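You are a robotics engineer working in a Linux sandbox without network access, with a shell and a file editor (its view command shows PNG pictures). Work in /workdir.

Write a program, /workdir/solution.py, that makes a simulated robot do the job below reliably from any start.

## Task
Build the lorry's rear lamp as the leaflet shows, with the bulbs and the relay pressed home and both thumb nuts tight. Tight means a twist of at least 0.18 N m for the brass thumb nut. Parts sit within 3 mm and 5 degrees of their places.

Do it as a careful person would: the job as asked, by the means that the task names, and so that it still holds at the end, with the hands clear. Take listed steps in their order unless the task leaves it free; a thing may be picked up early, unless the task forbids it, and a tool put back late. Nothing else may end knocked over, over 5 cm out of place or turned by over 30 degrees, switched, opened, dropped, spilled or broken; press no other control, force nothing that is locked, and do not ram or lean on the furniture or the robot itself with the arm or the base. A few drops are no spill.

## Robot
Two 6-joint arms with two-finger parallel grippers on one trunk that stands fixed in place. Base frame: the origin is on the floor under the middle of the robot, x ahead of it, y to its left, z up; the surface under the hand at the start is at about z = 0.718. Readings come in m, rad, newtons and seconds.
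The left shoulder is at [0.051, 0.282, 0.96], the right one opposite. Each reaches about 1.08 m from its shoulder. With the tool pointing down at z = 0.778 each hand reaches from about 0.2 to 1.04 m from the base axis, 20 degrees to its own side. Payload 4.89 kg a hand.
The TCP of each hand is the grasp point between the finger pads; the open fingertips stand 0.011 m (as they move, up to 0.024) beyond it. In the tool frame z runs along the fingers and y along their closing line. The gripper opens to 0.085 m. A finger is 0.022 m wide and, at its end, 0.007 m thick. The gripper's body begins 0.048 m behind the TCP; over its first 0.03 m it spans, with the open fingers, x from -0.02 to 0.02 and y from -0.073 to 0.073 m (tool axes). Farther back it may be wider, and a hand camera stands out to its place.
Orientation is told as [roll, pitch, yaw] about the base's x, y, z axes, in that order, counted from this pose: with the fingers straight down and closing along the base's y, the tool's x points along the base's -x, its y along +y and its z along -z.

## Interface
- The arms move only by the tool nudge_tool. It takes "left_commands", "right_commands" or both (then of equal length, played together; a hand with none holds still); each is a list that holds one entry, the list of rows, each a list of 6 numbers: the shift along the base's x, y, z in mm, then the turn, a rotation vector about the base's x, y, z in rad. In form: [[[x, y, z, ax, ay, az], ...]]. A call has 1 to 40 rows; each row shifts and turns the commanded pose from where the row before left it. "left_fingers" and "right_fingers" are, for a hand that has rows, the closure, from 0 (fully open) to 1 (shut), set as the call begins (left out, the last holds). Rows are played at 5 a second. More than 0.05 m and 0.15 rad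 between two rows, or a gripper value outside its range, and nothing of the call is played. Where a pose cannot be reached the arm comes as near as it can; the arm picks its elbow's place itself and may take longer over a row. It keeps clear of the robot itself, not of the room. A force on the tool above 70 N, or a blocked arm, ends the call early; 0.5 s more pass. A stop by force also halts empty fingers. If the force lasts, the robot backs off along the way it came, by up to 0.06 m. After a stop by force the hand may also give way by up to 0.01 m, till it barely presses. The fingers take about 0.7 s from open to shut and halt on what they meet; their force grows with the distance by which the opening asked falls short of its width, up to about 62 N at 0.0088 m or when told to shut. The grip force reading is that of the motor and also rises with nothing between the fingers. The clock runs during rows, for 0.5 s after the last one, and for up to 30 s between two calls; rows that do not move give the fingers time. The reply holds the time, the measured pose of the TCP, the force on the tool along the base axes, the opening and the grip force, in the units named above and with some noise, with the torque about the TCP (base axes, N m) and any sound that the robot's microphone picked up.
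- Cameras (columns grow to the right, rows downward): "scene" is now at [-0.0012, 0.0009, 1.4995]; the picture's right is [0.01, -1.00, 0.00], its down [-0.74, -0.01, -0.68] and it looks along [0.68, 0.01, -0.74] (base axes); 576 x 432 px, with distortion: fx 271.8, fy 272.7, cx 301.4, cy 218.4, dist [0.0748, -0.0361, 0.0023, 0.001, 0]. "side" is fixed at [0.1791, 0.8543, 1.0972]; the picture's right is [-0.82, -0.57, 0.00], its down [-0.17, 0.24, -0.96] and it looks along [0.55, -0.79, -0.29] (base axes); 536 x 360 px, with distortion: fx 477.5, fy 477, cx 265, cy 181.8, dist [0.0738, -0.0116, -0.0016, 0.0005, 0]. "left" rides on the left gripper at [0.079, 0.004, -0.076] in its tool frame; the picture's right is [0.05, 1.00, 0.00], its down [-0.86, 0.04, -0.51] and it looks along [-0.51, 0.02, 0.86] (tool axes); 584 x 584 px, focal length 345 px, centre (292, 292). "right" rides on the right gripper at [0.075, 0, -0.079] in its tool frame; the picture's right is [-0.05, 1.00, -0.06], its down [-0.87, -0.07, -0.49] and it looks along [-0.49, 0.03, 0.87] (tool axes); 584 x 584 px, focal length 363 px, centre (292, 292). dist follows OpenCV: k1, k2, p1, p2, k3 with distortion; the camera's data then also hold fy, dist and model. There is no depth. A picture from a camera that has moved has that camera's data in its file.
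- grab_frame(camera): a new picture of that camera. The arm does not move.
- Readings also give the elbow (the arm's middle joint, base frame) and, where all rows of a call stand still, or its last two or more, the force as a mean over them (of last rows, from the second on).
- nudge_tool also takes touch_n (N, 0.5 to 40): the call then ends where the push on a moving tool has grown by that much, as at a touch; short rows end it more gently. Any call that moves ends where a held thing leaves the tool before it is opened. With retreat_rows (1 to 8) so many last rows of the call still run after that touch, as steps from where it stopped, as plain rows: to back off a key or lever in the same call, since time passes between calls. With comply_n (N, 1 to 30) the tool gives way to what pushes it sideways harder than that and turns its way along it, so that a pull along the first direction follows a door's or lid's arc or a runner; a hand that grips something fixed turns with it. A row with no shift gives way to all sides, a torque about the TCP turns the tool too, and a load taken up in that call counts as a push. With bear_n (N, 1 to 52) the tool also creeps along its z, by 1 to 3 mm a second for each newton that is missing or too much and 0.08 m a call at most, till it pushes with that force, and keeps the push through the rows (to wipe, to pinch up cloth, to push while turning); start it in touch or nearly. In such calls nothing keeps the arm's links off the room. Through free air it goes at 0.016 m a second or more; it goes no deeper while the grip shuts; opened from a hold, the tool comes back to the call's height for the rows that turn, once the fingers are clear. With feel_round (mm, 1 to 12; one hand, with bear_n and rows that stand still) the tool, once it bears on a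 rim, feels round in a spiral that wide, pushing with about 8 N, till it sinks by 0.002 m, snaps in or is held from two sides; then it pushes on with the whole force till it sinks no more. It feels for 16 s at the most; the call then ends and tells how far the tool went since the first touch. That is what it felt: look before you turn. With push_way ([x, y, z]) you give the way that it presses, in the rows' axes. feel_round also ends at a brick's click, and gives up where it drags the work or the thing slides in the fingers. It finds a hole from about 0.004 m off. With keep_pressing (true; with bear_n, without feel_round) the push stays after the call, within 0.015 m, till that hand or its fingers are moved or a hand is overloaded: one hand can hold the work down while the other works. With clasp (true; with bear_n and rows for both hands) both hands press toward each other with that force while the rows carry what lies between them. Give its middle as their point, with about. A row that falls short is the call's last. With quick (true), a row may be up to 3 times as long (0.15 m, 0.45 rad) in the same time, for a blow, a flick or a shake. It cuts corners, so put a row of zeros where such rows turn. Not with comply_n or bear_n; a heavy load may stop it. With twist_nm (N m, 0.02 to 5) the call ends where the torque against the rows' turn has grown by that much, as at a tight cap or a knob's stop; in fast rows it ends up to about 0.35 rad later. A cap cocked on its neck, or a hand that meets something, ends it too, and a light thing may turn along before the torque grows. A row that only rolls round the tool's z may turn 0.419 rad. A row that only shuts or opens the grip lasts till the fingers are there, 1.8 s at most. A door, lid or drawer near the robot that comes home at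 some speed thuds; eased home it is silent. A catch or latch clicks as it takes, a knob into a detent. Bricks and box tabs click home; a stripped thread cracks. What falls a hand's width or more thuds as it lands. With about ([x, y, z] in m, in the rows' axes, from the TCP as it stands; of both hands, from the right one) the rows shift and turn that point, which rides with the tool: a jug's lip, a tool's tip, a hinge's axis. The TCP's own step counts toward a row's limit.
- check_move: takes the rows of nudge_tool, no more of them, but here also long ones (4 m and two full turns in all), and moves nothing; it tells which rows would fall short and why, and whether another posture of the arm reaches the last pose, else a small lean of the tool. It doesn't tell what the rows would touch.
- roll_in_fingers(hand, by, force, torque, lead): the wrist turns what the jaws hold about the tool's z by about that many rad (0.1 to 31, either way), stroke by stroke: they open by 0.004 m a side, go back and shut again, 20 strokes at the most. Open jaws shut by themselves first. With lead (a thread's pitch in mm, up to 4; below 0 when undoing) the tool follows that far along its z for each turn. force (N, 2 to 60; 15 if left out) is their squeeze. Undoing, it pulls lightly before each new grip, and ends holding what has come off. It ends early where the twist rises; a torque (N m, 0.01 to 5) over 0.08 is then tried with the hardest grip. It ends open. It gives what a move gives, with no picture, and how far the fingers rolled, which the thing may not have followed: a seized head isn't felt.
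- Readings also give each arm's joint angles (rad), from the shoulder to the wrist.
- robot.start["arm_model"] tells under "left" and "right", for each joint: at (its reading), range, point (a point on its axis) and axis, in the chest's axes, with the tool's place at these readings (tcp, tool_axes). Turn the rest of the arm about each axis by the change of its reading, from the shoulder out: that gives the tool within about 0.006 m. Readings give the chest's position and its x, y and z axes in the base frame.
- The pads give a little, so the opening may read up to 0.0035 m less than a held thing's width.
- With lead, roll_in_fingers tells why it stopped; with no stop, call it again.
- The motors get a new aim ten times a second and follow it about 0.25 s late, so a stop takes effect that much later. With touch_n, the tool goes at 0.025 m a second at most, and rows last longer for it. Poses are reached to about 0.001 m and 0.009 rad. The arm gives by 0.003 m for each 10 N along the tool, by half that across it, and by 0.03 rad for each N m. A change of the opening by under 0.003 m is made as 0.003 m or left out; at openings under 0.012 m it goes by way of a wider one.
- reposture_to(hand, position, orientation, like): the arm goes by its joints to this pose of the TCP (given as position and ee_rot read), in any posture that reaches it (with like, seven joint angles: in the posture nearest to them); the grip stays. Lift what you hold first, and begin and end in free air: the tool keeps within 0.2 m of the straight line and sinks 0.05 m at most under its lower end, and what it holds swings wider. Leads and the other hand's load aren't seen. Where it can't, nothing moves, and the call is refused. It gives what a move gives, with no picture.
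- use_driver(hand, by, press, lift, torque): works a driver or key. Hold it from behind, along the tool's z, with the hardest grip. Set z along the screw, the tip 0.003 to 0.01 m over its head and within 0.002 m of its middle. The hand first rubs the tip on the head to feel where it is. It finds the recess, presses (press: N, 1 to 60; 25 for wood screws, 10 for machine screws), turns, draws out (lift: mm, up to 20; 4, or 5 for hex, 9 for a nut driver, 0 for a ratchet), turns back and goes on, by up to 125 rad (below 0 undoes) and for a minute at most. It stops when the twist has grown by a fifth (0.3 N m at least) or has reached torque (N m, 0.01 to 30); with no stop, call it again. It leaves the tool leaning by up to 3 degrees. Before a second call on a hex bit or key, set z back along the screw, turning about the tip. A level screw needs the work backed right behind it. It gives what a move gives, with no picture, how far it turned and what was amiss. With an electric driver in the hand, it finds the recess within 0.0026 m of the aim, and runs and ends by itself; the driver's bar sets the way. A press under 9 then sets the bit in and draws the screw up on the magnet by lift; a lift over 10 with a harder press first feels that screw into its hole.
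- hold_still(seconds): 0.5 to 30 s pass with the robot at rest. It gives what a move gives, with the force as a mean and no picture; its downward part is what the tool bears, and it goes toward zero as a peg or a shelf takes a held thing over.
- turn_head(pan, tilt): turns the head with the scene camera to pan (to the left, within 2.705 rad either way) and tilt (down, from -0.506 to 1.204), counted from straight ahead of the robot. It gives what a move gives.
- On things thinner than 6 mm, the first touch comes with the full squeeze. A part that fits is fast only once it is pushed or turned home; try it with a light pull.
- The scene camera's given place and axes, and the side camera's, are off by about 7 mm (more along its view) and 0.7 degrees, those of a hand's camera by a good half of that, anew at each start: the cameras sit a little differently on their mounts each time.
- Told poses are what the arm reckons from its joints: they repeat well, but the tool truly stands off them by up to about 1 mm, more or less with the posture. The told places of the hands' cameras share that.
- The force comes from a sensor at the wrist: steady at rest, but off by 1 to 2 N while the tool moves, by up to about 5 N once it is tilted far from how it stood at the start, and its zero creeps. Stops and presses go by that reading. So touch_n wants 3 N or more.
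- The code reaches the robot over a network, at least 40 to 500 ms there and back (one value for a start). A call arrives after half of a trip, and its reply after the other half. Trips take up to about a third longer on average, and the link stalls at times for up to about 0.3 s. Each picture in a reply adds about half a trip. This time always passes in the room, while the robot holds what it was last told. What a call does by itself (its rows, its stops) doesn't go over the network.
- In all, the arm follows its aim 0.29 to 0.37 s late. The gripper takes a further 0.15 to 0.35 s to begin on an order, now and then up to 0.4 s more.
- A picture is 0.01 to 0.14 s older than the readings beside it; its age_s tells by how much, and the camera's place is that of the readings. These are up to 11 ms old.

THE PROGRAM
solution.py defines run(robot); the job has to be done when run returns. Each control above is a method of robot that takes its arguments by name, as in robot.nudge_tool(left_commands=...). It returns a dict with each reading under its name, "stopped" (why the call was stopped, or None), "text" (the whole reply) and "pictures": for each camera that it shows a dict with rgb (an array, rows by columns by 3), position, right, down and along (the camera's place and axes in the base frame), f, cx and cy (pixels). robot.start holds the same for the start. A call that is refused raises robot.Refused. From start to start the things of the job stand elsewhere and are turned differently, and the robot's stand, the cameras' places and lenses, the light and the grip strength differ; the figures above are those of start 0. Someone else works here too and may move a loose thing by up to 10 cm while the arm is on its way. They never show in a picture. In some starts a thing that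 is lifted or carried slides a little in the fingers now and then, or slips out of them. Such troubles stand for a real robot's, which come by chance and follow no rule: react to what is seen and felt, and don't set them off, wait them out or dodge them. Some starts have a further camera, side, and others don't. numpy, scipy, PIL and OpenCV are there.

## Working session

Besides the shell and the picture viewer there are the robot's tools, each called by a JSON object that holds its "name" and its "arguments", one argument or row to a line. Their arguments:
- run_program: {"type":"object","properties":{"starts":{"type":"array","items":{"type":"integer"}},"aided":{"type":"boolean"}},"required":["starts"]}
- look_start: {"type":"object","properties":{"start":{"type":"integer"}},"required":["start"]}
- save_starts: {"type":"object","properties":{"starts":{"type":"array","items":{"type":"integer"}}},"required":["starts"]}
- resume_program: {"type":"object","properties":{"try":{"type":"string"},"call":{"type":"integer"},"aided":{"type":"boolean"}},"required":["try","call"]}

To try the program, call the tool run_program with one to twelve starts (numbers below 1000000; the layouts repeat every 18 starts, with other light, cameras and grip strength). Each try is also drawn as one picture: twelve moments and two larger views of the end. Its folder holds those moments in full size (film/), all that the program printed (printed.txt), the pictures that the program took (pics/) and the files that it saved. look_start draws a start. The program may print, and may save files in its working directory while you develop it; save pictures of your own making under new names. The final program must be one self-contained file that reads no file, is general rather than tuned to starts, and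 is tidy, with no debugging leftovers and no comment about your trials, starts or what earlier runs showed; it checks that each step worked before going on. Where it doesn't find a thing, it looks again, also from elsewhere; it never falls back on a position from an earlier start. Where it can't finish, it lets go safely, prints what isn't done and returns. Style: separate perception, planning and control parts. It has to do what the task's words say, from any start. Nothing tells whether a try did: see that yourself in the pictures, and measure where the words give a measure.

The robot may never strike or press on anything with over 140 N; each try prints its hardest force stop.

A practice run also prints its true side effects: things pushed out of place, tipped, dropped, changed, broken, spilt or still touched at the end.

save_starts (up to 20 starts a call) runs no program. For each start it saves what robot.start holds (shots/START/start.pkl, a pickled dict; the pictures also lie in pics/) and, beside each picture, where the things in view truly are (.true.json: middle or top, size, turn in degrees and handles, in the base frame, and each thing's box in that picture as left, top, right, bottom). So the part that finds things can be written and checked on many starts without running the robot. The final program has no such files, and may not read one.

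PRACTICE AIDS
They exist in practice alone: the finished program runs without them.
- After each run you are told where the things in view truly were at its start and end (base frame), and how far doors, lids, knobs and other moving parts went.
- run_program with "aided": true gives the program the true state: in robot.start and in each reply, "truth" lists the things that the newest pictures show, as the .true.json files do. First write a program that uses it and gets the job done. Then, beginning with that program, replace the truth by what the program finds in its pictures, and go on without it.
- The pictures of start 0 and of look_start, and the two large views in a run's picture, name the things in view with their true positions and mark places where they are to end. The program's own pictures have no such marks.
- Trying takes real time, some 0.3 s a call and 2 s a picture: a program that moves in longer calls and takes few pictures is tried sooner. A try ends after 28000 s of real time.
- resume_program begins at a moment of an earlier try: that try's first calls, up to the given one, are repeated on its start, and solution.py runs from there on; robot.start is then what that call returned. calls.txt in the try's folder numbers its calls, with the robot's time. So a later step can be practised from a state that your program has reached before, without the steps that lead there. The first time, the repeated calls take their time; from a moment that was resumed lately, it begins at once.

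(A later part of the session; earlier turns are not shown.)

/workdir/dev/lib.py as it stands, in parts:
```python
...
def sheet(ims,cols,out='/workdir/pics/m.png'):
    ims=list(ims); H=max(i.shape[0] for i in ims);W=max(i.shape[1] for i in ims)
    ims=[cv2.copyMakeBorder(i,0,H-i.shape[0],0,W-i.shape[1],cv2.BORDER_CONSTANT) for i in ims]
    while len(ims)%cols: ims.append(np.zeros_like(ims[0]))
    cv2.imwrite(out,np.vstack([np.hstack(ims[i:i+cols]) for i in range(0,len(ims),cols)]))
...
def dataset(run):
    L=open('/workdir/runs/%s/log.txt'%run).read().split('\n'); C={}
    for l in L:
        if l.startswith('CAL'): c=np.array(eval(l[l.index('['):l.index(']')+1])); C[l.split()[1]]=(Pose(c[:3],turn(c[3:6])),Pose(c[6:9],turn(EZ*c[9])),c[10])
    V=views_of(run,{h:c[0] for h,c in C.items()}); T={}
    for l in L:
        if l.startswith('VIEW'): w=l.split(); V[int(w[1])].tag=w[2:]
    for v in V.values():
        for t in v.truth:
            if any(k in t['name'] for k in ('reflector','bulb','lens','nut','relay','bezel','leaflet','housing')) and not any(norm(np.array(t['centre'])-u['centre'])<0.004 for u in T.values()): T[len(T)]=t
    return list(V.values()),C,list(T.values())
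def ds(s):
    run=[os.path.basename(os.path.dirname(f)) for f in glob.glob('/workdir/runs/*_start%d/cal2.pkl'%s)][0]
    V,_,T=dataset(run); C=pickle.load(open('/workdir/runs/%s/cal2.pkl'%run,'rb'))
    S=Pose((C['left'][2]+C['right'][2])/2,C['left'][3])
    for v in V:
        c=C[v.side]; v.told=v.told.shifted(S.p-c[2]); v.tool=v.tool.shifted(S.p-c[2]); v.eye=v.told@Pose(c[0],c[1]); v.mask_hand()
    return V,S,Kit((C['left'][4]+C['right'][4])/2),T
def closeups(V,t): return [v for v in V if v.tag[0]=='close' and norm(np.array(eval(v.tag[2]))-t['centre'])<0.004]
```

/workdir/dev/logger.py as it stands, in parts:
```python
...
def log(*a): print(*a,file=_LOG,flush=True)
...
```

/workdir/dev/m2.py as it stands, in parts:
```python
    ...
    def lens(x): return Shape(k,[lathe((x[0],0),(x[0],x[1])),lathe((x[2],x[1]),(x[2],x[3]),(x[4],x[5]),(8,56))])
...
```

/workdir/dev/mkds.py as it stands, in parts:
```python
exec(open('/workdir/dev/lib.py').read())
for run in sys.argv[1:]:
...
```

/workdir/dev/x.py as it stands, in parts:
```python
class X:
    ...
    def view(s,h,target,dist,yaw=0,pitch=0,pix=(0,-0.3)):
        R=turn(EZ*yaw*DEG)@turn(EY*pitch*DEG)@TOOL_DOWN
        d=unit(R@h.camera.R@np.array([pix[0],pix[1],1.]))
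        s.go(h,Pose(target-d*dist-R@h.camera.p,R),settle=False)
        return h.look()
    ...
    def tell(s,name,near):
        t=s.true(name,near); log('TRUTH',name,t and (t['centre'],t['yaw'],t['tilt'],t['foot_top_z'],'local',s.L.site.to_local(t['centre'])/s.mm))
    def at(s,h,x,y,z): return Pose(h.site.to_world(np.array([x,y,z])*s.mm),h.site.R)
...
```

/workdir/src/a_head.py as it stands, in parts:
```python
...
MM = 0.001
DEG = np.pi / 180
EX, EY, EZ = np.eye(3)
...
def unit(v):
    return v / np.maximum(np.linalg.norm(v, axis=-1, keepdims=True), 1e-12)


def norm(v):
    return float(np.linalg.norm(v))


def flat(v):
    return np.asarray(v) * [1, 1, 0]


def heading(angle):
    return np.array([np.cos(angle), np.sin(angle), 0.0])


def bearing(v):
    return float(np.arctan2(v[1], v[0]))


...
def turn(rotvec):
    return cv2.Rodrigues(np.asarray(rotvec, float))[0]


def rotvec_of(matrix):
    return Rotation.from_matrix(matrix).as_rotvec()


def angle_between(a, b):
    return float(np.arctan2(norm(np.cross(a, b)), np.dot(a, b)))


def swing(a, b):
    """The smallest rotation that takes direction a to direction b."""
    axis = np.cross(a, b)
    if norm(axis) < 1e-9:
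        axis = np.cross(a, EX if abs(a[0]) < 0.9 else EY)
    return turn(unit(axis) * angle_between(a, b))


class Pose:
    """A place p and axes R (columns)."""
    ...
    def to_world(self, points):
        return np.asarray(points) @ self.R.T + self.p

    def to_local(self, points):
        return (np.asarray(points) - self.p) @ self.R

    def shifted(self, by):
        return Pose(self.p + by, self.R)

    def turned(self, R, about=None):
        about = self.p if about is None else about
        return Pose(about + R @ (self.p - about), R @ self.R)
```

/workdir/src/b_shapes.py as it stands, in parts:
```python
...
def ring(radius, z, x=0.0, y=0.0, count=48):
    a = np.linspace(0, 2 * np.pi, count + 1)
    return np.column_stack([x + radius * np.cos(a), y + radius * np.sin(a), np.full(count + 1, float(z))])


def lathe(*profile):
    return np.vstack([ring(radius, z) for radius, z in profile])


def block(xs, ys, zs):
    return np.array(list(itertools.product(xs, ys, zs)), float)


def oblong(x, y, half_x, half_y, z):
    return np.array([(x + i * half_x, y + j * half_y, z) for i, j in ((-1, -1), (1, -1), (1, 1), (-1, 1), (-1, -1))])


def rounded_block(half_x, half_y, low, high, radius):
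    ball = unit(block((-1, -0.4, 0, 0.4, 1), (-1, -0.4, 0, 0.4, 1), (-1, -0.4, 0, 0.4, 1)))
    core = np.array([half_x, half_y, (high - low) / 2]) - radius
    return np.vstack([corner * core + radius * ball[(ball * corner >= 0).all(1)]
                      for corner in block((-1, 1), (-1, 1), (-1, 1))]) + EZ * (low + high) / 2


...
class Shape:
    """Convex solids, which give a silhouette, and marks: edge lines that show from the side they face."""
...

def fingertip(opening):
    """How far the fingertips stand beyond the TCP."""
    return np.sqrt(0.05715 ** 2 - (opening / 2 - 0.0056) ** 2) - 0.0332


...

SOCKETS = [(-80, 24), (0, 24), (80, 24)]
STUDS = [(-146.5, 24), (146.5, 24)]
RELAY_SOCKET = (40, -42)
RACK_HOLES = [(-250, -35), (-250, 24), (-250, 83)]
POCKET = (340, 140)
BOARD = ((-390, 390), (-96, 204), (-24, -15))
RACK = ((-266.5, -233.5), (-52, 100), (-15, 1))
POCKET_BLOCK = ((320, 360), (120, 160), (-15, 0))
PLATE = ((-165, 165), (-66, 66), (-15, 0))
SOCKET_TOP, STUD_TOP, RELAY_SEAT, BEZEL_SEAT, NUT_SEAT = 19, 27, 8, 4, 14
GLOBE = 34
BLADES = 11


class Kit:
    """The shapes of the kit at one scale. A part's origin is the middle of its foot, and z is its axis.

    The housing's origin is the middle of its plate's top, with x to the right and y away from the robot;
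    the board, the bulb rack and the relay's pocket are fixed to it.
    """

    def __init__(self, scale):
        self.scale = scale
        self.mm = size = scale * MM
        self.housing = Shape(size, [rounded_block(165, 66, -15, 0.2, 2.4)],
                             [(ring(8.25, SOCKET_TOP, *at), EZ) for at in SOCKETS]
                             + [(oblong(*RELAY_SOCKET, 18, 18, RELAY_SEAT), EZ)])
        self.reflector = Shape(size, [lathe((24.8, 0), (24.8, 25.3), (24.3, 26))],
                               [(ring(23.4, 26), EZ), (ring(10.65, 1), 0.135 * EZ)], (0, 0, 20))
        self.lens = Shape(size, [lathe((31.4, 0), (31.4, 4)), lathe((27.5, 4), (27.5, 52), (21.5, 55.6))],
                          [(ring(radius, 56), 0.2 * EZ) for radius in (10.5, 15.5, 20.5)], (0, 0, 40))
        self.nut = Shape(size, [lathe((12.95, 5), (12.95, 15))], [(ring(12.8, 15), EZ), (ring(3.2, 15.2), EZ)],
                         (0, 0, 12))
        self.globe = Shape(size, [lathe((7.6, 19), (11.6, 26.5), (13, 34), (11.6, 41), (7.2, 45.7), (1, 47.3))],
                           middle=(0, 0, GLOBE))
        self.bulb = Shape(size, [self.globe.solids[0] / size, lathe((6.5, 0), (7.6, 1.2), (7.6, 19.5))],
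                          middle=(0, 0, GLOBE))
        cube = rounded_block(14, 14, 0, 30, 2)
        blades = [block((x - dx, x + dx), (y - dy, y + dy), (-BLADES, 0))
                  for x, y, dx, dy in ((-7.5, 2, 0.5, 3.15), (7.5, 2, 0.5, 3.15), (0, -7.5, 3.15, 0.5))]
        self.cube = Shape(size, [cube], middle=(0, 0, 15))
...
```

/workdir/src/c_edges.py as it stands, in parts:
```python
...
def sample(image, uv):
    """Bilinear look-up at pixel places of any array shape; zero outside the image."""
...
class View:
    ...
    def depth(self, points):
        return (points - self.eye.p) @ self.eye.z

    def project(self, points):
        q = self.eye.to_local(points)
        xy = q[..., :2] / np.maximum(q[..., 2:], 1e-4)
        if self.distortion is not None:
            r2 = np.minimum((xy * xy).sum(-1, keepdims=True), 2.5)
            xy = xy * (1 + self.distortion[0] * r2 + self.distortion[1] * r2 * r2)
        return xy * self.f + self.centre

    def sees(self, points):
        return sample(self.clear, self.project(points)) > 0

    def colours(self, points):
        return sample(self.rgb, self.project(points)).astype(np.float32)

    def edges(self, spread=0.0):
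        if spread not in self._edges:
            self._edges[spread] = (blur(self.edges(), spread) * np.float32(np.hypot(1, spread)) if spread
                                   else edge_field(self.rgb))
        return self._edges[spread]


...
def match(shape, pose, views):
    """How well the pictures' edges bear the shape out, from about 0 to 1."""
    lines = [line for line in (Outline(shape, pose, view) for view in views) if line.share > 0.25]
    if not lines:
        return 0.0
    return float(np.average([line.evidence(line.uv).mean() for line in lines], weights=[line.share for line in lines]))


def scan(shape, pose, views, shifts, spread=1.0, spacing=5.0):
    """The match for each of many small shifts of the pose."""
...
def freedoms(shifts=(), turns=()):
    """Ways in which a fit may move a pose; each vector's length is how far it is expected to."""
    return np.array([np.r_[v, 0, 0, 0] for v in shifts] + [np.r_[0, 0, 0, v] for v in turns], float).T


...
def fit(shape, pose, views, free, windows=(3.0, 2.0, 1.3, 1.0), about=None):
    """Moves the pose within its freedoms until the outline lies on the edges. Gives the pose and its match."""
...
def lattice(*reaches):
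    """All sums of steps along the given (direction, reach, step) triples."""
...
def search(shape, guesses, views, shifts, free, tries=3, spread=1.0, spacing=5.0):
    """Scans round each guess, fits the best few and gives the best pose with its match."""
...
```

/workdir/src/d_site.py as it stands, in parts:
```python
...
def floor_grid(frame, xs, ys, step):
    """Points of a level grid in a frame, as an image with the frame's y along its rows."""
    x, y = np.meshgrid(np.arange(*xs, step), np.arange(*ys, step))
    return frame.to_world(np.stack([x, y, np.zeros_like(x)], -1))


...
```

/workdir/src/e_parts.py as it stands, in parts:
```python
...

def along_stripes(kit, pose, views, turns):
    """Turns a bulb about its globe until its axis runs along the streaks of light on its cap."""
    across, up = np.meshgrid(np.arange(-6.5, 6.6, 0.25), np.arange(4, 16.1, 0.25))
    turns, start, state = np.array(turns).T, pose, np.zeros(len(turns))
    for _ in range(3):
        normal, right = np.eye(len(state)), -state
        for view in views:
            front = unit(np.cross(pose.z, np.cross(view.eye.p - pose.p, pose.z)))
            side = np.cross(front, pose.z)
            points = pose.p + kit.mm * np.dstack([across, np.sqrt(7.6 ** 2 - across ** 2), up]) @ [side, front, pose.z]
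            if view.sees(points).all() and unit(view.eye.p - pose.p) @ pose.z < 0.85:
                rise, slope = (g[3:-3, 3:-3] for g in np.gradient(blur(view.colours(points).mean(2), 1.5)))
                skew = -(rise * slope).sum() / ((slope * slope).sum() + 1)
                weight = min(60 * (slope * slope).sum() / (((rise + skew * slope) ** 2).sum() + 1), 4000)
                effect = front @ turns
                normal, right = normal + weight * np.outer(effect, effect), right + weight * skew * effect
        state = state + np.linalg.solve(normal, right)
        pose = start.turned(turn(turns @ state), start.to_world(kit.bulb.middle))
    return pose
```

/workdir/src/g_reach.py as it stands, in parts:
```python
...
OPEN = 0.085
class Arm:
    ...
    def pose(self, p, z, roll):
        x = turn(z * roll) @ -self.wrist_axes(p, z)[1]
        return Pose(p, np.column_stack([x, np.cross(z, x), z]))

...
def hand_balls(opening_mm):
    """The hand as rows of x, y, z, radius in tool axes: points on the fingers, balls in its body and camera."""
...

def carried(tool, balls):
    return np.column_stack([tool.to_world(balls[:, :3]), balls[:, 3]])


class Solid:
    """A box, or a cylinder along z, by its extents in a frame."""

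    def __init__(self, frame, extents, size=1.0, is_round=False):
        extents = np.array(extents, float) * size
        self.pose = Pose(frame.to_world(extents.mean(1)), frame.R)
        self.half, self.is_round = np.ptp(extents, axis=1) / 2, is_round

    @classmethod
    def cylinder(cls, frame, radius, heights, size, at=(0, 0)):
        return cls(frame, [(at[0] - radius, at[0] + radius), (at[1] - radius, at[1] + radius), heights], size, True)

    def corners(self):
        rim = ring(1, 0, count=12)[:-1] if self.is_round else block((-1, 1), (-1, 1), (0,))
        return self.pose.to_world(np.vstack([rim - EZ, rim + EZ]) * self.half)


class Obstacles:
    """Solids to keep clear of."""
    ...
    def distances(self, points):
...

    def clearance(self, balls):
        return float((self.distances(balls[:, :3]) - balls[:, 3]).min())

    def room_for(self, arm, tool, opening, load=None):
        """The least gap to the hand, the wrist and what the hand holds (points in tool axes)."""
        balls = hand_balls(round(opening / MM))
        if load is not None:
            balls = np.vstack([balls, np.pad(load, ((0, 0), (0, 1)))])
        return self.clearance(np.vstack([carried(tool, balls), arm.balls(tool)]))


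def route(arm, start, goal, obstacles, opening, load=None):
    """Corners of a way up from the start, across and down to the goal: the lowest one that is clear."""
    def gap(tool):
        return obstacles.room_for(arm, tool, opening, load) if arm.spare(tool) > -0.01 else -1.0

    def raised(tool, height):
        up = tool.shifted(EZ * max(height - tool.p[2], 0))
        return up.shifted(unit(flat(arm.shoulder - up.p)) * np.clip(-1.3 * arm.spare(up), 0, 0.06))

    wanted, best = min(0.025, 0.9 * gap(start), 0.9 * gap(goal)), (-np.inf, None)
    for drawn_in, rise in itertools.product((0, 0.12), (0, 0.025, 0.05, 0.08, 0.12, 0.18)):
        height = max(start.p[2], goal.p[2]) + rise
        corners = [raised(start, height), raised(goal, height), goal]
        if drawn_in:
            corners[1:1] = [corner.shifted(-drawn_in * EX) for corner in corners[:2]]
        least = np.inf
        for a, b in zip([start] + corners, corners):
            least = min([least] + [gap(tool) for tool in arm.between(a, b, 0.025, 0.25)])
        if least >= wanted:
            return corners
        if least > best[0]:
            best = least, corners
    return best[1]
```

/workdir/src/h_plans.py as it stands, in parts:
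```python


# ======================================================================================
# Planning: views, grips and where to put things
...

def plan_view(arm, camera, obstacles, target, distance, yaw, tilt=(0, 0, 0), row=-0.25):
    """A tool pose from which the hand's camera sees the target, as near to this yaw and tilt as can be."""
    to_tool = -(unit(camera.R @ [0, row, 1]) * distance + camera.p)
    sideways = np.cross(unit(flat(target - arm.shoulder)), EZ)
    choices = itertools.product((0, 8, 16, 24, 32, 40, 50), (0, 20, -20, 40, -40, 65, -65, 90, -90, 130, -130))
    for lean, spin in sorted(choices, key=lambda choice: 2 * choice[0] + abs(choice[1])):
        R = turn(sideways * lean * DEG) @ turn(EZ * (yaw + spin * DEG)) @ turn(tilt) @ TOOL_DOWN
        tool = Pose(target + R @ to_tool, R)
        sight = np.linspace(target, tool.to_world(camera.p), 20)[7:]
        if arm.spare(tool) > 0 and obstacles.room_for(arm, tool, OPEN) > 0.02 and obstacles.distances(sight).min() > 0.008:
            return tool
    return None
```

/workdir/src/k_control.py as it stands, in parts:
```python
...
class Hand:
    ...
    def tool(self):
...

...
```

View /workdir/pics/m.png

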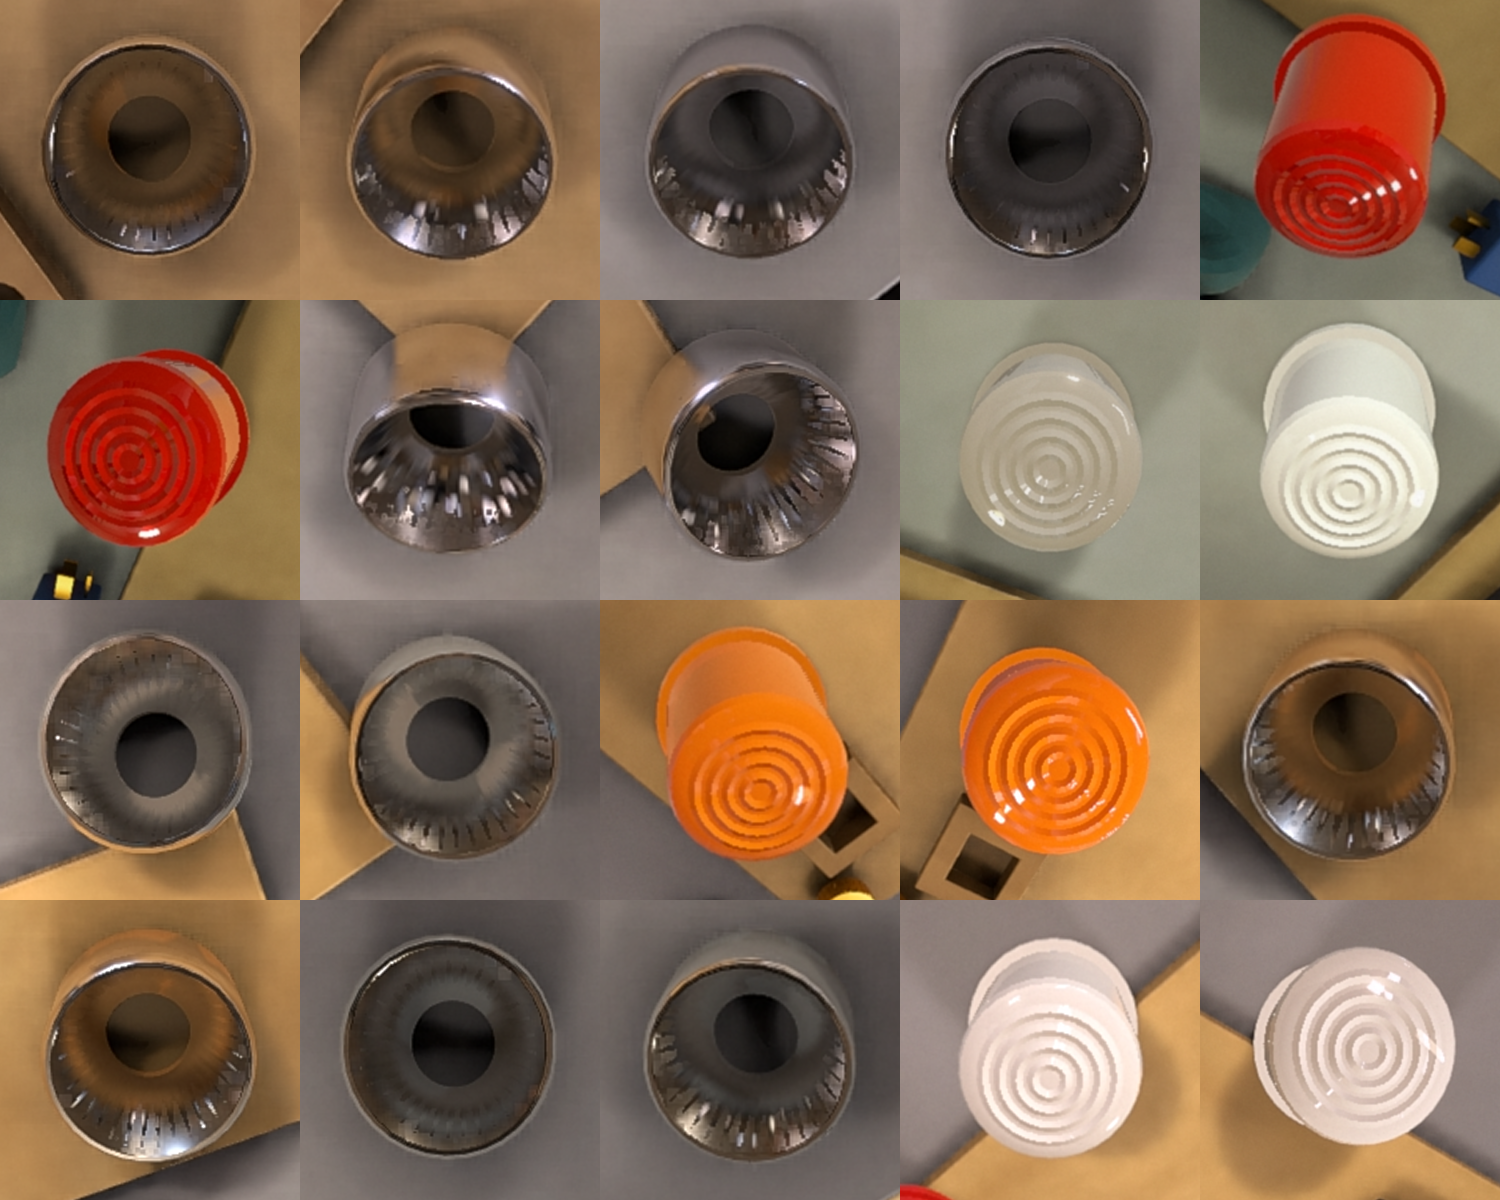

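```bash
cd /workdir && cat > dev/t6.py <<'EOF'
exec(open('/workdir/dev/lib.py').read())
R_,Z_=np.meshgrid(np.arange(1,36,0.2),np.arange(-3,60,0.25)); acc={}
A=np.linspace(0,2*np.pi,40,endpoint=False)
for s in (1,2,3,4,5,6):
    V,S,kit,T=ds(s); mm=kit.mm
    kit.lens.marks=[]
    for t in T:
        for n,shape in (('reflector',kit.reflector),('lens',kit.lens),('nut',kit.nut)):
            if n in t['name'] and t['tilt']<1:
                vs=closeups(V,t)
                z=S.p[2]+(-15 if t['foot_top_z'][0]>S.p[2]-0.019 else -24)*mm
                P,sc=fit(shape,Pose(np.r_[t['centre'][:2],z]),vs,freedoms([.002*EX,.002*EY]))
                for v in vs:
                    pts=P.p+mm*np.stack([R_[...,None]*np.cos(A),R_[...,None]*np.sin(A),Z_[...,None]+0*A],-1)
                    uv=v.project(pts); tg=unit(v.project(pts+1e-4*np.stack([-np.sin(A),np.cos(A),0*A],-1))-uv); nx,ny=tg[...,1],-tg[...,0]
                    e=(sample(v.edges(),uv)*np.stack([nx*nx-ny*ny,2*nx*ny],-1)).sum(-1).mean(-1)
                    acc.setdefault(n,[]).append(e)
ims=[]
for n,a in acc.items():
    a=np.mean(a,0); pk=(a==ndimage.maximum_filter(a,(15,5)))&(a>0.2)
    print(n,[(round(float(r),1),round(float(z),1),round(float(e),2)) for r,z,e in zip(R_[pk],Z_[pk],a[pk])])
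    ims.append(cv2.applyColorMap(cv2.resize(np.clip(a[::-1]*400,0,255).astype(np.uint8),None,fx=2,fy=2.5),cv2.COLORMAP_JET))
sheet(ims,3)
EOF
time python3 dev/t6.py
```

```text
reflector [(22.6, 0.2, 0.2), (10.6, 1.5, 0.47), (25.0, 23.8, 0.36), (23.4, 26.0, 0.59)]
lens [(33.8, 1.2, 0.21), (31.6, 1.5, 0.38), (28.2, 3.2, 0.27), (33.2, 9.0, 0.25), (28.4, 11.0, 0.23), (31.2, 12.5, 0.29), (28.6, 16.8, 0.22), (28.6, 21.8, 0.23), (32.0, 24.0, 0.25), (28.6, 29.2, 0.25), (32.0, 31.2, 0.25), (29.8, 31.8, 0.25), (26.8, 33.8, 0.22), (28.4, 36.0, 0.27), (29.8, 36.8, 0.26), (28.4, 40.0, 0.28), (24.8, 41.8, 0.26), (30.0, 44.5, 0.28), (13.4, 45.8, 0.28), (23.8, 46.0, 0.24), (26.8, 46.5, 0.34), (23.2, 46.8, 0.24), (15.6, 47.0, 0.3), (25.2, 48.2, 0.26), (14.6, 48.5, 0.31), (9.4, 48.8, 0.25), (17.2, 49.0, 0.34), (29.8, 49.0, 0.28), (11.8, 49.2, 0.3), (19.2, 49.5, 0.35), (28.0, 50.8, 0.59), (16.2, 51.0, 0.31), (25.2, 51.2, 0.24), (19.6, 51.8, 0.35), (27.0, 53.2, 0.6), (29.0, 53.8, 0.35), (8.0, 55.5, 0.47), (13.0, 55.5, 0.52), (18.0, 55.5, 0.55), (3.0, 55.8, 0.39), (28.0, 55.8, 0.33), (21.8, 56.0, 0.43), (5.0, 56.2, 0.48), (10.0, 56.2, 0.57), (15.0, 56.2, 0.6), (20.0, 56.2, 0.6), (16.8, 56.8, 0.33), (23.2, 58.8, 0.26), (7.4, 59.8, 0.28), (12.2, 59.8, 0.31), (17.0, 59.8, 0.32)]
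nut [(13.2, 4.5, 0.29), (11.0, 14.0, 0.29), (13.0, 14.5, 0.57), (3.0, 14.8, 0.73), (5.2, 14.8, 0.3), (14.2, 17.0, 0.24)]
real	0m25.088s
user	0m24.350s
sys	0m1.342s
```

```bash
cd /workdir && python3 - <<'EOF'
p='src/b_shapes.py'; s=open(p).read()
g=open('src/g_reach.py').read()
i,j=g.index('class Solid:'),g.index('def route(')
solid=g[i:j]; g=g[:i]+g[j:]
k=solid.index('    def room_for(')
solid=solid[:k].rstrip()+'\n\n\n'
g=g.replace('''def carried(tool, balls):
    return np.column_stack([tool.to_world(balls[:, :3]), balls[:, 3]])
''','''def room_for(arm, tool, opening, obstacles, load=None):
    """The least gap between the obstacles and the wrist, the hand and its load (points in tool axes)."""
    balls = hand_balls(round(opening / MM))
    if load is not None:
        balls = np.vstack([balls, np.pad(load, ((0, 0), (0, 1)))])
    balls = np.vstack([np.column_stack([tool.to_world(balls[:, :3]), balls[:, 3]]), arm.balls(tool)])
    return float((obstacles.distances(balls[:, :3]) - balls[:, 3]).min())
''').replace('obstacles.room_for(arm, tool, opening, load)','room_for(arm, tool, opening, obstacles, load)')
open('src/g_reach.py','w').write(g)
solid=solid[:solid.index('    def clearance(')].rstrip()+'\n\n\n'
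s=s.replace('def fingertip(opening):',solid+'def fingertip(opening):')
s=s[:s.index('SOCKETS = [')]+'''SOCKETS = [(-80, 24), (0, 24), (80, 24)]
LENS_COLOURS = ["amber", "red", "white"]
STUDS = [(-146.5, 24), (146.5, 24)]
RELAY_SOCKET = (40, -42)
RACK_HOLES = [(-250, -35), (-250, 24), (-250, 83)]
POCKET = (340, 140)
TABLE = ((-1500, 1500), (-1500, 1500), (-100, -24))
BOARD = ((-390, 390), (-96, 204), (-24, -15))
RACK = ((-266.5, -233.5), (-52, 100), (-15, 1))
POCKET_BLOCK = ((320, 360), (120, 160), (-15, 0))
PLATE = ((-165, 165), (-66, 66), (-15, 0))
RELAY_BLOCK = ((22, 58), (-60, -24), (0, 8))
SOCKET_TOP, STUD_TOP, RELAY_SEAT, BEZEL_SEAT, NUT_SEAT = 19, 27, 8, 4, 14
GLOBE, BULB_TOP, RELAY_TOP, BLADES = 34, 47, 30, 11


class Kind:
    """One kind of part. Its origin is the middle of its foot, and z is its axis.

    `body` lists the solids that it fills. `tilts` are the angles between its axis and the vertical at which it
    rests on a level surface, the usual one first, and `yaws` are those at which it then looks different.
    """

    def __init__(self, name, shape, body, tilts, yaws=range(0, 360, 30)):
        self.name, self.shape, self.body, self.tilts, self.yaws = name, shape, body, tilts, yaws
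        self.is_round = all(solid.is_round for solid in body)
        self.points = np.vstack([solid.corners() for solid in body])
        self.radius = np.linalg.norm(self.points - shape.middle, axis=1).max()

    def middle(self, pose):
        return pose.to_world(self.shape.middle)

    def resting(self, R, floor=np.zeros(3)):
        """The pose with these axes whose lowest point is on the floor and whose middle is over that point of it."""
        return Pose(floor - flat(R @ self.shape.middle) - EZ * (self.points @ R[2]).min(), R)

    def rests(self, tilts):
        return [self.resting(turn(EZ * yaw * DEG) @ turn(EY * tilt * DEG))
                for tilt in tilts for yaw in ([0] if self.is_round and tilt % 180 == 0 else self.yaws)]


class Kit:
    """The kit's shapes at one scale.

    The housing's origin is the middle of its plate's top, with x to the right and y away from the robot;
    the board, the bulb rack and the relay's pocket are fixed to it.
    """

    def __init__(self, scale):
        self.scale = scale
        self.mm = size = scale * MM

        def drums(*steps):
            return [Solid.cylinder(radius, heights, size) for radius, heights in steps]

        def faces(way, *rings):
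            return [(ring(*circle), way * EZ) for circle in rings]

        self.housing = Shape(size, [rounded_block(165, 66, -15, 0.2, 2.4)],
                             faces(1, *[(8.25, SOCKET_TOP, *at) for at in SOCKETS])
                             + [(oblong(*RELAY_SOCKET, 18, 18, RELAY_SEAT), EZ)])

        shape = Shape(size, [lathe((24.9, 0), (24.9, 24.6), (24.2, 25.8))],
                      faces(1, (23.4, 26)) + faces(0.135, (10.6, 1.5)) + faces(-1, (10.6, 0), (24.9, 0)), (0, 0, 20))
        self.reflector = Kind("reflector", shape, drums((25, (0, 26))), (0, 180, 90))

        shape = Shape(size, [lathe((31.5, 0), (31.5, 3.5)), lathe((27.5, 3.5), (27.5, 52.2), (21.5, 55.6))],
                      faces(0.2, (10, 56.2), (20, 56.2)) + faces(-1, (25.5, 0), (31.5, 0)), (0, 0, 40))
        self.lens = Kind("lens", shape, drums((31.5, (0, 4)), (27.5, (4, 56))), (0, 180, 94.5))

        shape = Shape(size, [lathe((13, 5), (13, 14.6))],
                      faces(1, (13, 14.6), (3, 14.8)) + faces(-1, (9, 0), (3, 0), (13, 5)), (0, 0, 10))
        self.nut = Kind("thumb nut", shape, drums((9, (0, 5)), (13, (5, 15))), (0, 180, 90))

        globe = lathe((7.6, 19), (11.6, 26.5), (13, GLOBE), (11.6, 41), (7.2, 45.7), (1, 47.3))
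        self.globe = Shape(size, [globe], middle=(0, 0, GLOBE))
        shape = Shape(size, [globe, lathe((6.5, 0), (7.6, 1.2), (7.6, 19.5))], middle=(0, 0, GLOBE))
        self.bulb = Kind("bulb", shape, drums((7.6, (0, BULB_TOP)), (11, (26, 41)), (12.7, (32, 36))), (80,))

        cube = rounded_block(14, 14, 0, RELAY_TOP, 2)
        blades = [((x - dx, x + dx), (y - dy, y + dy), (-BLADES, 0))
                  for x, y, dx, dy in ((-7.5, 2, 0.5, 3.15), (7.5, 2, 0.5, 3.15), (0, -7.5, 3.15, 0.5))]
        self.blades = Shape(size, [block(*blade) for blade in blades])
        body = [Solid.box(box, size) for box in [((-14, 14), (-14, 14), (0, RELAY_TOP))] + blades]
        self.relay = Kind("relay", Shape(size, [cube], middle=(0, 0, 15)), body, (90, 180, 0), range(0, 90, 18))

        tab = np.array([(114, -13.5, 10), (160, -13.5, 10), (160, 13.5, 10), (114, 13.5, 10)])
        marks = faces(1, *[(radius, 10, x) for x, _ in SOCKETS for radius in (28.8, 34.2)],
                      *[(4.4, 10, x) for x, _ in STUDS]) + [(tab, EZ), (tab * [-1, 1, 1], EZ)]
        body = [Solid.cylinder(36, (0, 10), size, (x, 0)) for x, _ in SOCKETS]
        body.append(Solid.box(((-160, 160), (-13.5, 13.5), (0, 10)), size))
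        self.bezel = Kind("bezel", Shape(size, [], marks, (0, 0, 5)), body, (0,), range(0, 180, 4))
'''
i,j=s.index('class Solid:'),s.index('    def corners(self):')
s=s[:i]+'''class Solid:
    """A box, or a cylinder along z, by the pose of its middle and its half sizes."""

    def __init__(self, pose, half, is_round=False):
        self.pose, self.half, self.is_round = pose, np.array(half, float), is_round

    @classmethod
    def box(cls, extents, size=1.0):
        return cls(Pose(np.mean(extents, 1) * size), np.ptp(extents, axis=1) * size / 2)

    @classmethod
    def cylinder(cls, radius, heights, size, at=(0, 0)):
        return cls(Pose(np.r_[at, np.mean(heights)] * size), np.r_[radius, radius, np.ptp(heights) / 2] * size, True)

    def placed(self, frame, margin=0.0):
        return Solid(frame @ self.pose, self.half + margin, self.is_round)

'''+s[j:]
open(p,'w').write(s)
p='src/h_plans.py'; s=open(p).read()
s=s.replace('obstacles.room_for(arm, tool, OPEN)','room_for(arm, tool, OPEN, obstacles)')
open(p,'w').write(s)
EOF
cat > dev/t7.py <<'EOF'
exec(open('/workdir/dev/lib.py').read())
ims=[]
for s in (1,2,3,4,5,6):
    V,S,kit,T=ds(s); b=[t for t in T if 'bezel' in t['name']][0]
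    print(s,S.to_local(b['centre'])/kit.mm,(b['yaw']-bearing(S.x)/DEG+90)%180-90,[(S.to_local(t['centre'])*1000,round(t['yaw']-bearing(S.x)/DEG)) for t in T if 'leaflet' in t['name']])
    v=closeups(V,b)[0]
    ims.append(v.colours(floor_grid(S.shifted(-EZ*5*kit.mm),(-190*kit.mm,190*kit.mm),(80*kit.mm,280*kit.mm),0.8*kit.mm)).astype(np.uint8)[::-1,:,::-1])
sheet(ims,3)
EOF
python3 dev/t7.py
```

```text
1 [-13.19 167.78   0.24] 7.648786798854076 [(array([ 14.65, 317.79, 110.22]), -2)]
2 [ -9.11 152.01   0.02] -6.417263403628624 [(array([ -0.81, 323.38, 108.02]), 0)]
3 [-15.72 161.59  -1.07] -9.891571285783016 [(array([ -0.48, 324.07, 107.93]), 0)]
4 [-20.81 148.18   0.02] -7.032012689084425 [(array([ -7.69, 322.96, 109.02]), 2)]
5 [  5.45 166.53  -0.21] 19.73486715736368 [(array([-24.72, 320.59, 108.8 ]), 0)]
6 [ -7.36 146.68  -0.32] 16.08381907034709 [(array([ 16.57, 321.66, 109.7 ]), 1)]
```

View /workdir/pics/m.png

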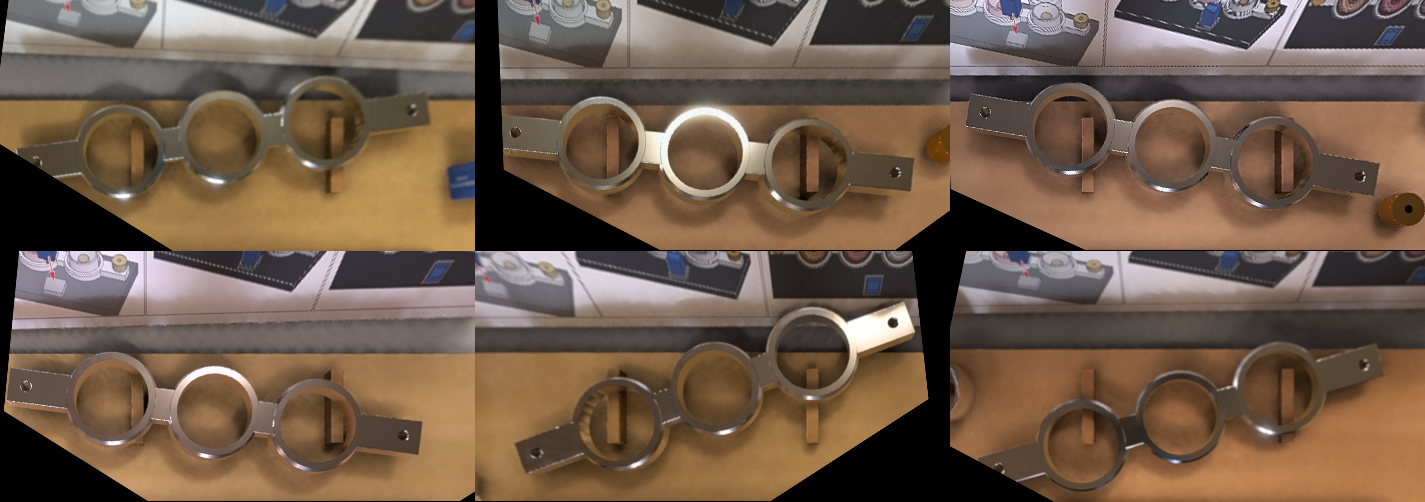

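```bash
cd /workdir && python3 - <<'EOF'
p='src/b_shapes.py'; s=open(p).read()
s=s.replace('''RELAY_BLOCK =''','''RIBS = [((x - 5, x + 5), (125, 185), (-15, -5)) for x in (-80, 80)]
RELAY_BLOCK =''')
open(p,'w').write(s)
p='src/d_site.py'; s=open(p).read()
s+='''

class Site:
    """The table as far as it is known: the housing on its board, the things round it and the kit's parts."""

    def __init__(self, frame, kit):
        self.frame, self.kit, self.parts, self.others = frame, kit, [], []
        solids = [Solid.box(box, kit.mm) for box in [TABLE, BOARD, PLATE, RACK, POCKET_BLOCK, RELAY_BLOCK] + RIBS]
        solids += [Solid.cylinder(10.4, (0, SOCKET_TOP), kit.mm, at) for at in SOCKETS]
        solids += [Solid.cylinder(3, (0, STUD_TOP), kit.mm, at) for at in STUDS]
        self.fixed = [solid.placed(frame) for solid in solids]

    def at(self, x, y, z=None):
        """The pose at these millimetres of the housing's drawing; without z, on the surface there."""
        return Pose(self.frame.to_world(np.r_[x, y, self.level(x, y) if z is None else z] * self.kit.mm), self.frame.R)

    def drawn(self, points):
        return self.frame.to_local(points) / self.kit.mm

    @staticmethod
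    def level(x, y):
        return max(zs[1] for xs, ys, zs in (TABLE, BOARD, PLATE) if xs[0] < x < xs[1] and ys[0] < y < ys[1])

    def floor(self, point):
        """The point of the table, the board or the housing's plate under this one."""
        return self.at(*self.drawn(point)[:2]).p

    def obstacles(self, without=None):
        return Obstacles(self.fixed + self.others + [solid for part in self.parts if part is not without
                                                     for solid in part.solids()])


def find_leaflet(site, views):
    """The leaflet on its stand behind the board, as a solid."""
    sheet = Shape(MM, [], [(oblong(0, 150, 210, 150, 0), EZ)], (0, 100, 0))
    foot = site.at(0, BOARD[1][1] + 30)
    guesses = [foot @ Pose(R=turn(EZ * yaw * DEG) @ turn(EX * 60 * DEG)) for yaw in range(-8, 9)]
    free = freedoms([0.01 * EX, 0.01 * EY], [0.02 * EZ])
    pose, _ = search(sheet, guesses, views, lattice((foot.x, 0.08, 0.004), (foot.y, 0.04, 0.003)), free, 3, 2.0, 15)
    return Solid.box(((-215, 215), (-10, 310), (-200, 5)), MM).placed(pose)


def find_cloth(site, view):
    """The teal cloth that lies beside the board, as solids."""
    step = 0.01
    grid = floor_grid(site.at(0, 0, TABLE[2][1]), (-0.8, 0.8), (-0.35, 0.4), step)
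    red, green, blue = np.moveaxis(np.log(view.colours(grid + 0.015 * EZ) + 10), 2, 0)
    teal = (green - red - np.median(green - red) > 0.25) & (np.abs(green - blue - np.median(green - blue)) < 0.25)
    teal = ndimage.binary_opening(teal, iterations=2)
    solids = []
    for inset, height in ((0, 0.03), (2, 0.07)):
        core = ndimage.distance_transform_edt(teal) > inset + 1
        rim = grid[core & ~ndimage.binary_erosion(core)]
        solids += [Solid.cylinder(0.015, (0, height), 1).placed(Pose(point)) for point in rim[::2]]
    return solids
'''
open(p,'w').write(s)
p='src/e_parts.py'; s=open(p).read()
s=s.replace('''def along_stripes(''','''class Part:
    """One part of the kit: its kind, where it is (None while that isn't known) and the views that show it there."""

    def __init__(self, kind, colour=None):
        self.kind, self.colour = kind, colour
        self.pose, self.views, self.seated = None, [], False

    middle = property(lambda self: self.kind.middle(self.pose))

    def solids(self):
        return [solid.placed(self.pose, 0 if self.seated else MM) for solid in self.kind.body] if self.pose else []


def best_views(views, point, count, obstacles=None):
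    """Those views that show this point, the nearest and steepest first."""
    def shows(view):
        if view.depth(point) < 0.05 or not view.sees(point):
            return False
        sight = point + np.arange(0.012, 0.16, 0.008)[:, None] * unit(view.eye.p - point)
        return obstacles is None or obstacles.distances(sight).min() > 0

    def remoteness(view):
        return norm(view.eye.p - point) / max(unit(view.eye.p - point)[2], 0.05)

    return list(itertools.islice(filter(shows, sorted(views, key=remoteness)), count))


def colour_of(kind, pose, views):
    """The name of the colour that a part at this pose shows."""
    points = kind.middle(pose) + lattice(*[(axis, 0.007, 0.003) for axis in (EX, EY, EZ)])
    pixels = np.vstack([view.colours(points)[view.sees(points)] for view in views] + [np.zeros((1, 3))])
    hue, saturation, _ = cv2.cvtColor(np.float32([[np.median(pixels, axis=0)]]), cv2.COLOR_RGB2HSV)[0, 0]
    if saturation < 0.4:
        return "white"
    return "blue" if 190 < hue < 270 else "amber" if 17 < hue < 70 else "red" if not 17 < hue < 330 else "other"


def along_stripes(''')
s+='''

def tumbling(kind, pose):
    """The axes about which a part's turning shows."""
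    return [pose.x, pose.y] if kind.is_round else [pose.x, pose.y, pose.z]


def fit_part(kit, kind, pose, views, shifts, turns):
    pose, score = fit(kind.shape, pose, views, freedoms(shifts, turns))
    if kind is kit.bulb and len(turns):
        pose, _ = fit(kit.globe, along_stripes(kit, pose, views, turns), views, freedoms(shifts), (2.0, 1.3, 1.0))
    return pose, score


def refine(site, kind, pose, views):
    """Fits a part from a near guess; where it is all but flat on the surface, it is taken to be so."""
    kit = site.kit
    pose, score = fit_part(kit, kind, pose, views, 0.005 * np.eye(3), [0.15 * axis for axis in tumbling(kind, pose)])
    if kind.is_round:
        tilt = min(kind.tilts, key=lambda t: abs(t * DEG - angle_between(pose.z, EZ))) * DEG
        onto = swing(pose.z, heading(bearing(pose.z)) * np.sin(tilt) + EZ * np.cos(tilt))
    else:
        onto = swing(max(np.vstack([pose.R.T, -pose.R.T]), key=lambda axis: axis[2]), EZ)
    level = kind.resting(onto @ pose.R, site.floor(kind.middle(pose)))
    if norm(rotvec_of(onto)) < 12 * DEG and norm(kind.middle(level) - kind.middle(pose)) < 6 * MM:
        turns = [] if kind.is_round and abs(level.z[2]) > 0.99 else [0.15 * EZ]
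        level, level_score = fit_part(kit, kind, level, views, [0.004 * EX, 0.004 * EY], turns)
        if level_score > 0.88 * score:
            return level, level_score
    return pose, score


def pin_down(site, kind, guess, views):
    """Fits a part from a rough guess, also where it leans on an edge. Gives its pose and match."""
    about = kind.middle(guess)
    leans = [] if kind is site.kit.bezel else [heading(angle) * 14 * DEG for angle in np.arange(8) * np.pi / 4]
    if kind is site.kit.bulb:
        leans = [EZ * yaw * DEG + guess.y * pitch * DEG for yaw in range(-180, 180, 20) for pitch in (0,)]
    guesses = [guess] + [guess.turned(turn(lean), about) for lean in leans]
    ray = unit(views[0].eye.p - about)
    shifts = lattice((EX, 4.6 * MM, 1.5 * MM), (EY, 4.6 * MM, 1.5 * MM), (ray, 0.0121, 0.003))
    pose, _ = search(kind.shape, guesses, views, shifts,
                     lambda at: freedoms(0.004 * np.eye(3), [0.15 * axis for axis in tumbling(kind, at)]))
    return refine(site, kind, pose, views)


def sightings(site, kind, views, tiles, guesses):
    """Rough poses at which the pictures may show a part of this kind, the likeliest first."""
    shifts = lattice((site.frame.x, 0.049, 0.003), (site.frame.y, 0.049, 0.003))
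    side, found = round(len(shifts) ** 0.5), []
    for tile in tiles:
        shown = best_views(views, tile, 2)
        poses = [guess.shifted(tile) for guess in guesses]
        scores = np.array([scan(kind.shape, pose, shown, shifts, 1.8, 7.0) for pose in poses])
        best = scores.max(0)
        peaks = ndimage.maximum_filter(best.reshape(side, side), 11).ravel() == best
        found += [(best[i], poses[scores[:, i].argmax()].shifted(shifts[i])) for i in np.flatnonzero(peaks & (best > 0.08))]
    return sorted(found, key=lambda sighting: -sighting[0])
'''
open(p,'w').write(s)
EOF
cat > dev/t8.py <<'EOF'
exec(open('/workdir/dev/lib.py').read())
import time
for s in map(int,sys.argv[1:]):
    V,S,kit,T=ds(s); site=Site(S,kit); vs=[v for v in V if v.tag[0]!='close']
    t0=time.time(); L=find_leaflet(site,vs); lt=[t for t in T if 'leaflet' in t['name']][0]
    print(s,'leaflet',S.R.T@(L.pose.to_world([0,0,0.0975])-lt['centre'])*1000,round(bearing(L.pose.x)/DEG-lt['yaw'],1),round(time.time()-t0,1))
    tiles=[site.at(x,y).p for x in range(-495,500,90) for y in range(-320,420,90) if not (abs(x)<160 and y>250)]
    for kind,n in ((kit.lens,'lens'),(kit.reflector,'reflector'),(kit.relay,'relay'),(kit.nut,'nut'),(kit.bulb,'bulb')):
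        t0=time.time(); F=sightings(site,kind,vs,tiles,kind.rests(kind.tilts[:1])); out=[]; seen=[]
        for sc,P in F:
            m=kind.middle(P)
            if any(norm(flat(m-q))<0.015 for q in seen): continue
            seen.append(m); t=min([t for t in T],key=lambda t:norm(flat(m-t['centre']))); d=norm(flat(m-t['centre']))
            tag=t['name'].split()[-1][:4] if d<0.03 else '(%d,%d)'%tuple(site.drawn(m)[:2])
            if n in t['name'] and d<0.02: out.append('*%d:%.2f'%(len(seen),sc))
            elif len(seen)<8: out.append('%s %.2f'%(tag,sc))
        print('  ',n,round(time.time()-t0,1),len(seen),' '.join(out))
EOF
python3 dev/t8.py 1 2 4
```

```text
1 leaflet [ -2.19 -19.21  -2.75] 1.1 4.4
   lens 0.9 101 *1:0.55 *2:0.55 *3:0.55 refl 0.23 refl 0.22 (-179,271) 0.22 beze 0.21
   reflector 0.6 176 *1:0.54 beze 0.45 lens 0.44 (-93,155) 0.42 lens 0.41 lens 0.37 *7:0.37 *9:0.34
   relay 1.3 271 *1:0.43 lens 0.37 lens 0.36 (-44,264) 0.36 (-106,155) 0.35 (-250,84) 0.30 refl 0.30
   nut 0.6 250 *1:0.57 *2:0.43 lens 0.40 (163,271) 0.37 (-253,-40) 0.33 (-253,88) 0.33 (340,139) 0.32
   bulb 3.3 360 (163,271) 0.40 (-96,261) 0.38 (-186,252) 0.38 (-160,152) 0.37 *5:0.37 *6:0.37 (64,271) 0.35 *8:0.35 *137:0.20 *198:0.17
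2 leaflet [ -3.71 -16.25  -1.93] 0.4 3.6
   lens 0.8 94 *1:0.68 *2:0.62 *3:0.47 (-95,163) 0.27 (-98,259) 0.23 (93,259) 0.23 refl 0.22
   reflector 0.6 171 lens 0.47 *2:0.47 lens 0.45 *4:0.43 *5:0.43 beze 0.36 (-89,157) 0.33
   relay 1.3 308 *1:0.46 (26,-368) 0.39 (194,-368) 0.38 (-414,-368) 0.36 (69,-368) 0.34 (-90,174) 0.34 (-177,-16) 0.34
   nut 0.5 272 *1:0.58 *2:0.45 bulb 0.39 bulb 0.39 bulb 0.38 refl 0.37 lens 0.37
   bulb 3.5 390 nut 0.47 *2:0.47 *3:0.45 *4:0.44 (23,-359) 0.42 (41,265) 0.40 (386,445) 0.37 *79:0.25
4 leaflet [ -2.55 -16.72  -2.5 ] -0.3 4.4
   lens 0.9 121 *1:0.64 *2:0.58 *3:0.53 (-104,163) 0.25 (38,89) 0.24 (98,266) 0.24 refl 0.22
   reflector 0.7 196 *1:0.53 lens 0.48 *3:0.47 lens 0.44 lens 0.42 beze 0.39 (57,136) 0.35 *9:0.31 *176:0.08
   relay 1.3 307 lens 0.50 *2:0.44 lens 0.42 (35,-40) 0.39 (-252,-37) 0.38 (-249,-9) 0.33 (131,-83) 0.33
   nut 0.6 307 *1:0.65 *2:0.54 lens 0.52 lens 0.46 bulb 0.46 bulb 0.42 bulb 0.37
   bulb 3.4 406 *1:0.51 *2:0.48 (-544,-266) 0.46 *4:0.42 lens 0.41 (104,133) 0.39 nut 0.39 *110:0.25 *199:0.21
```

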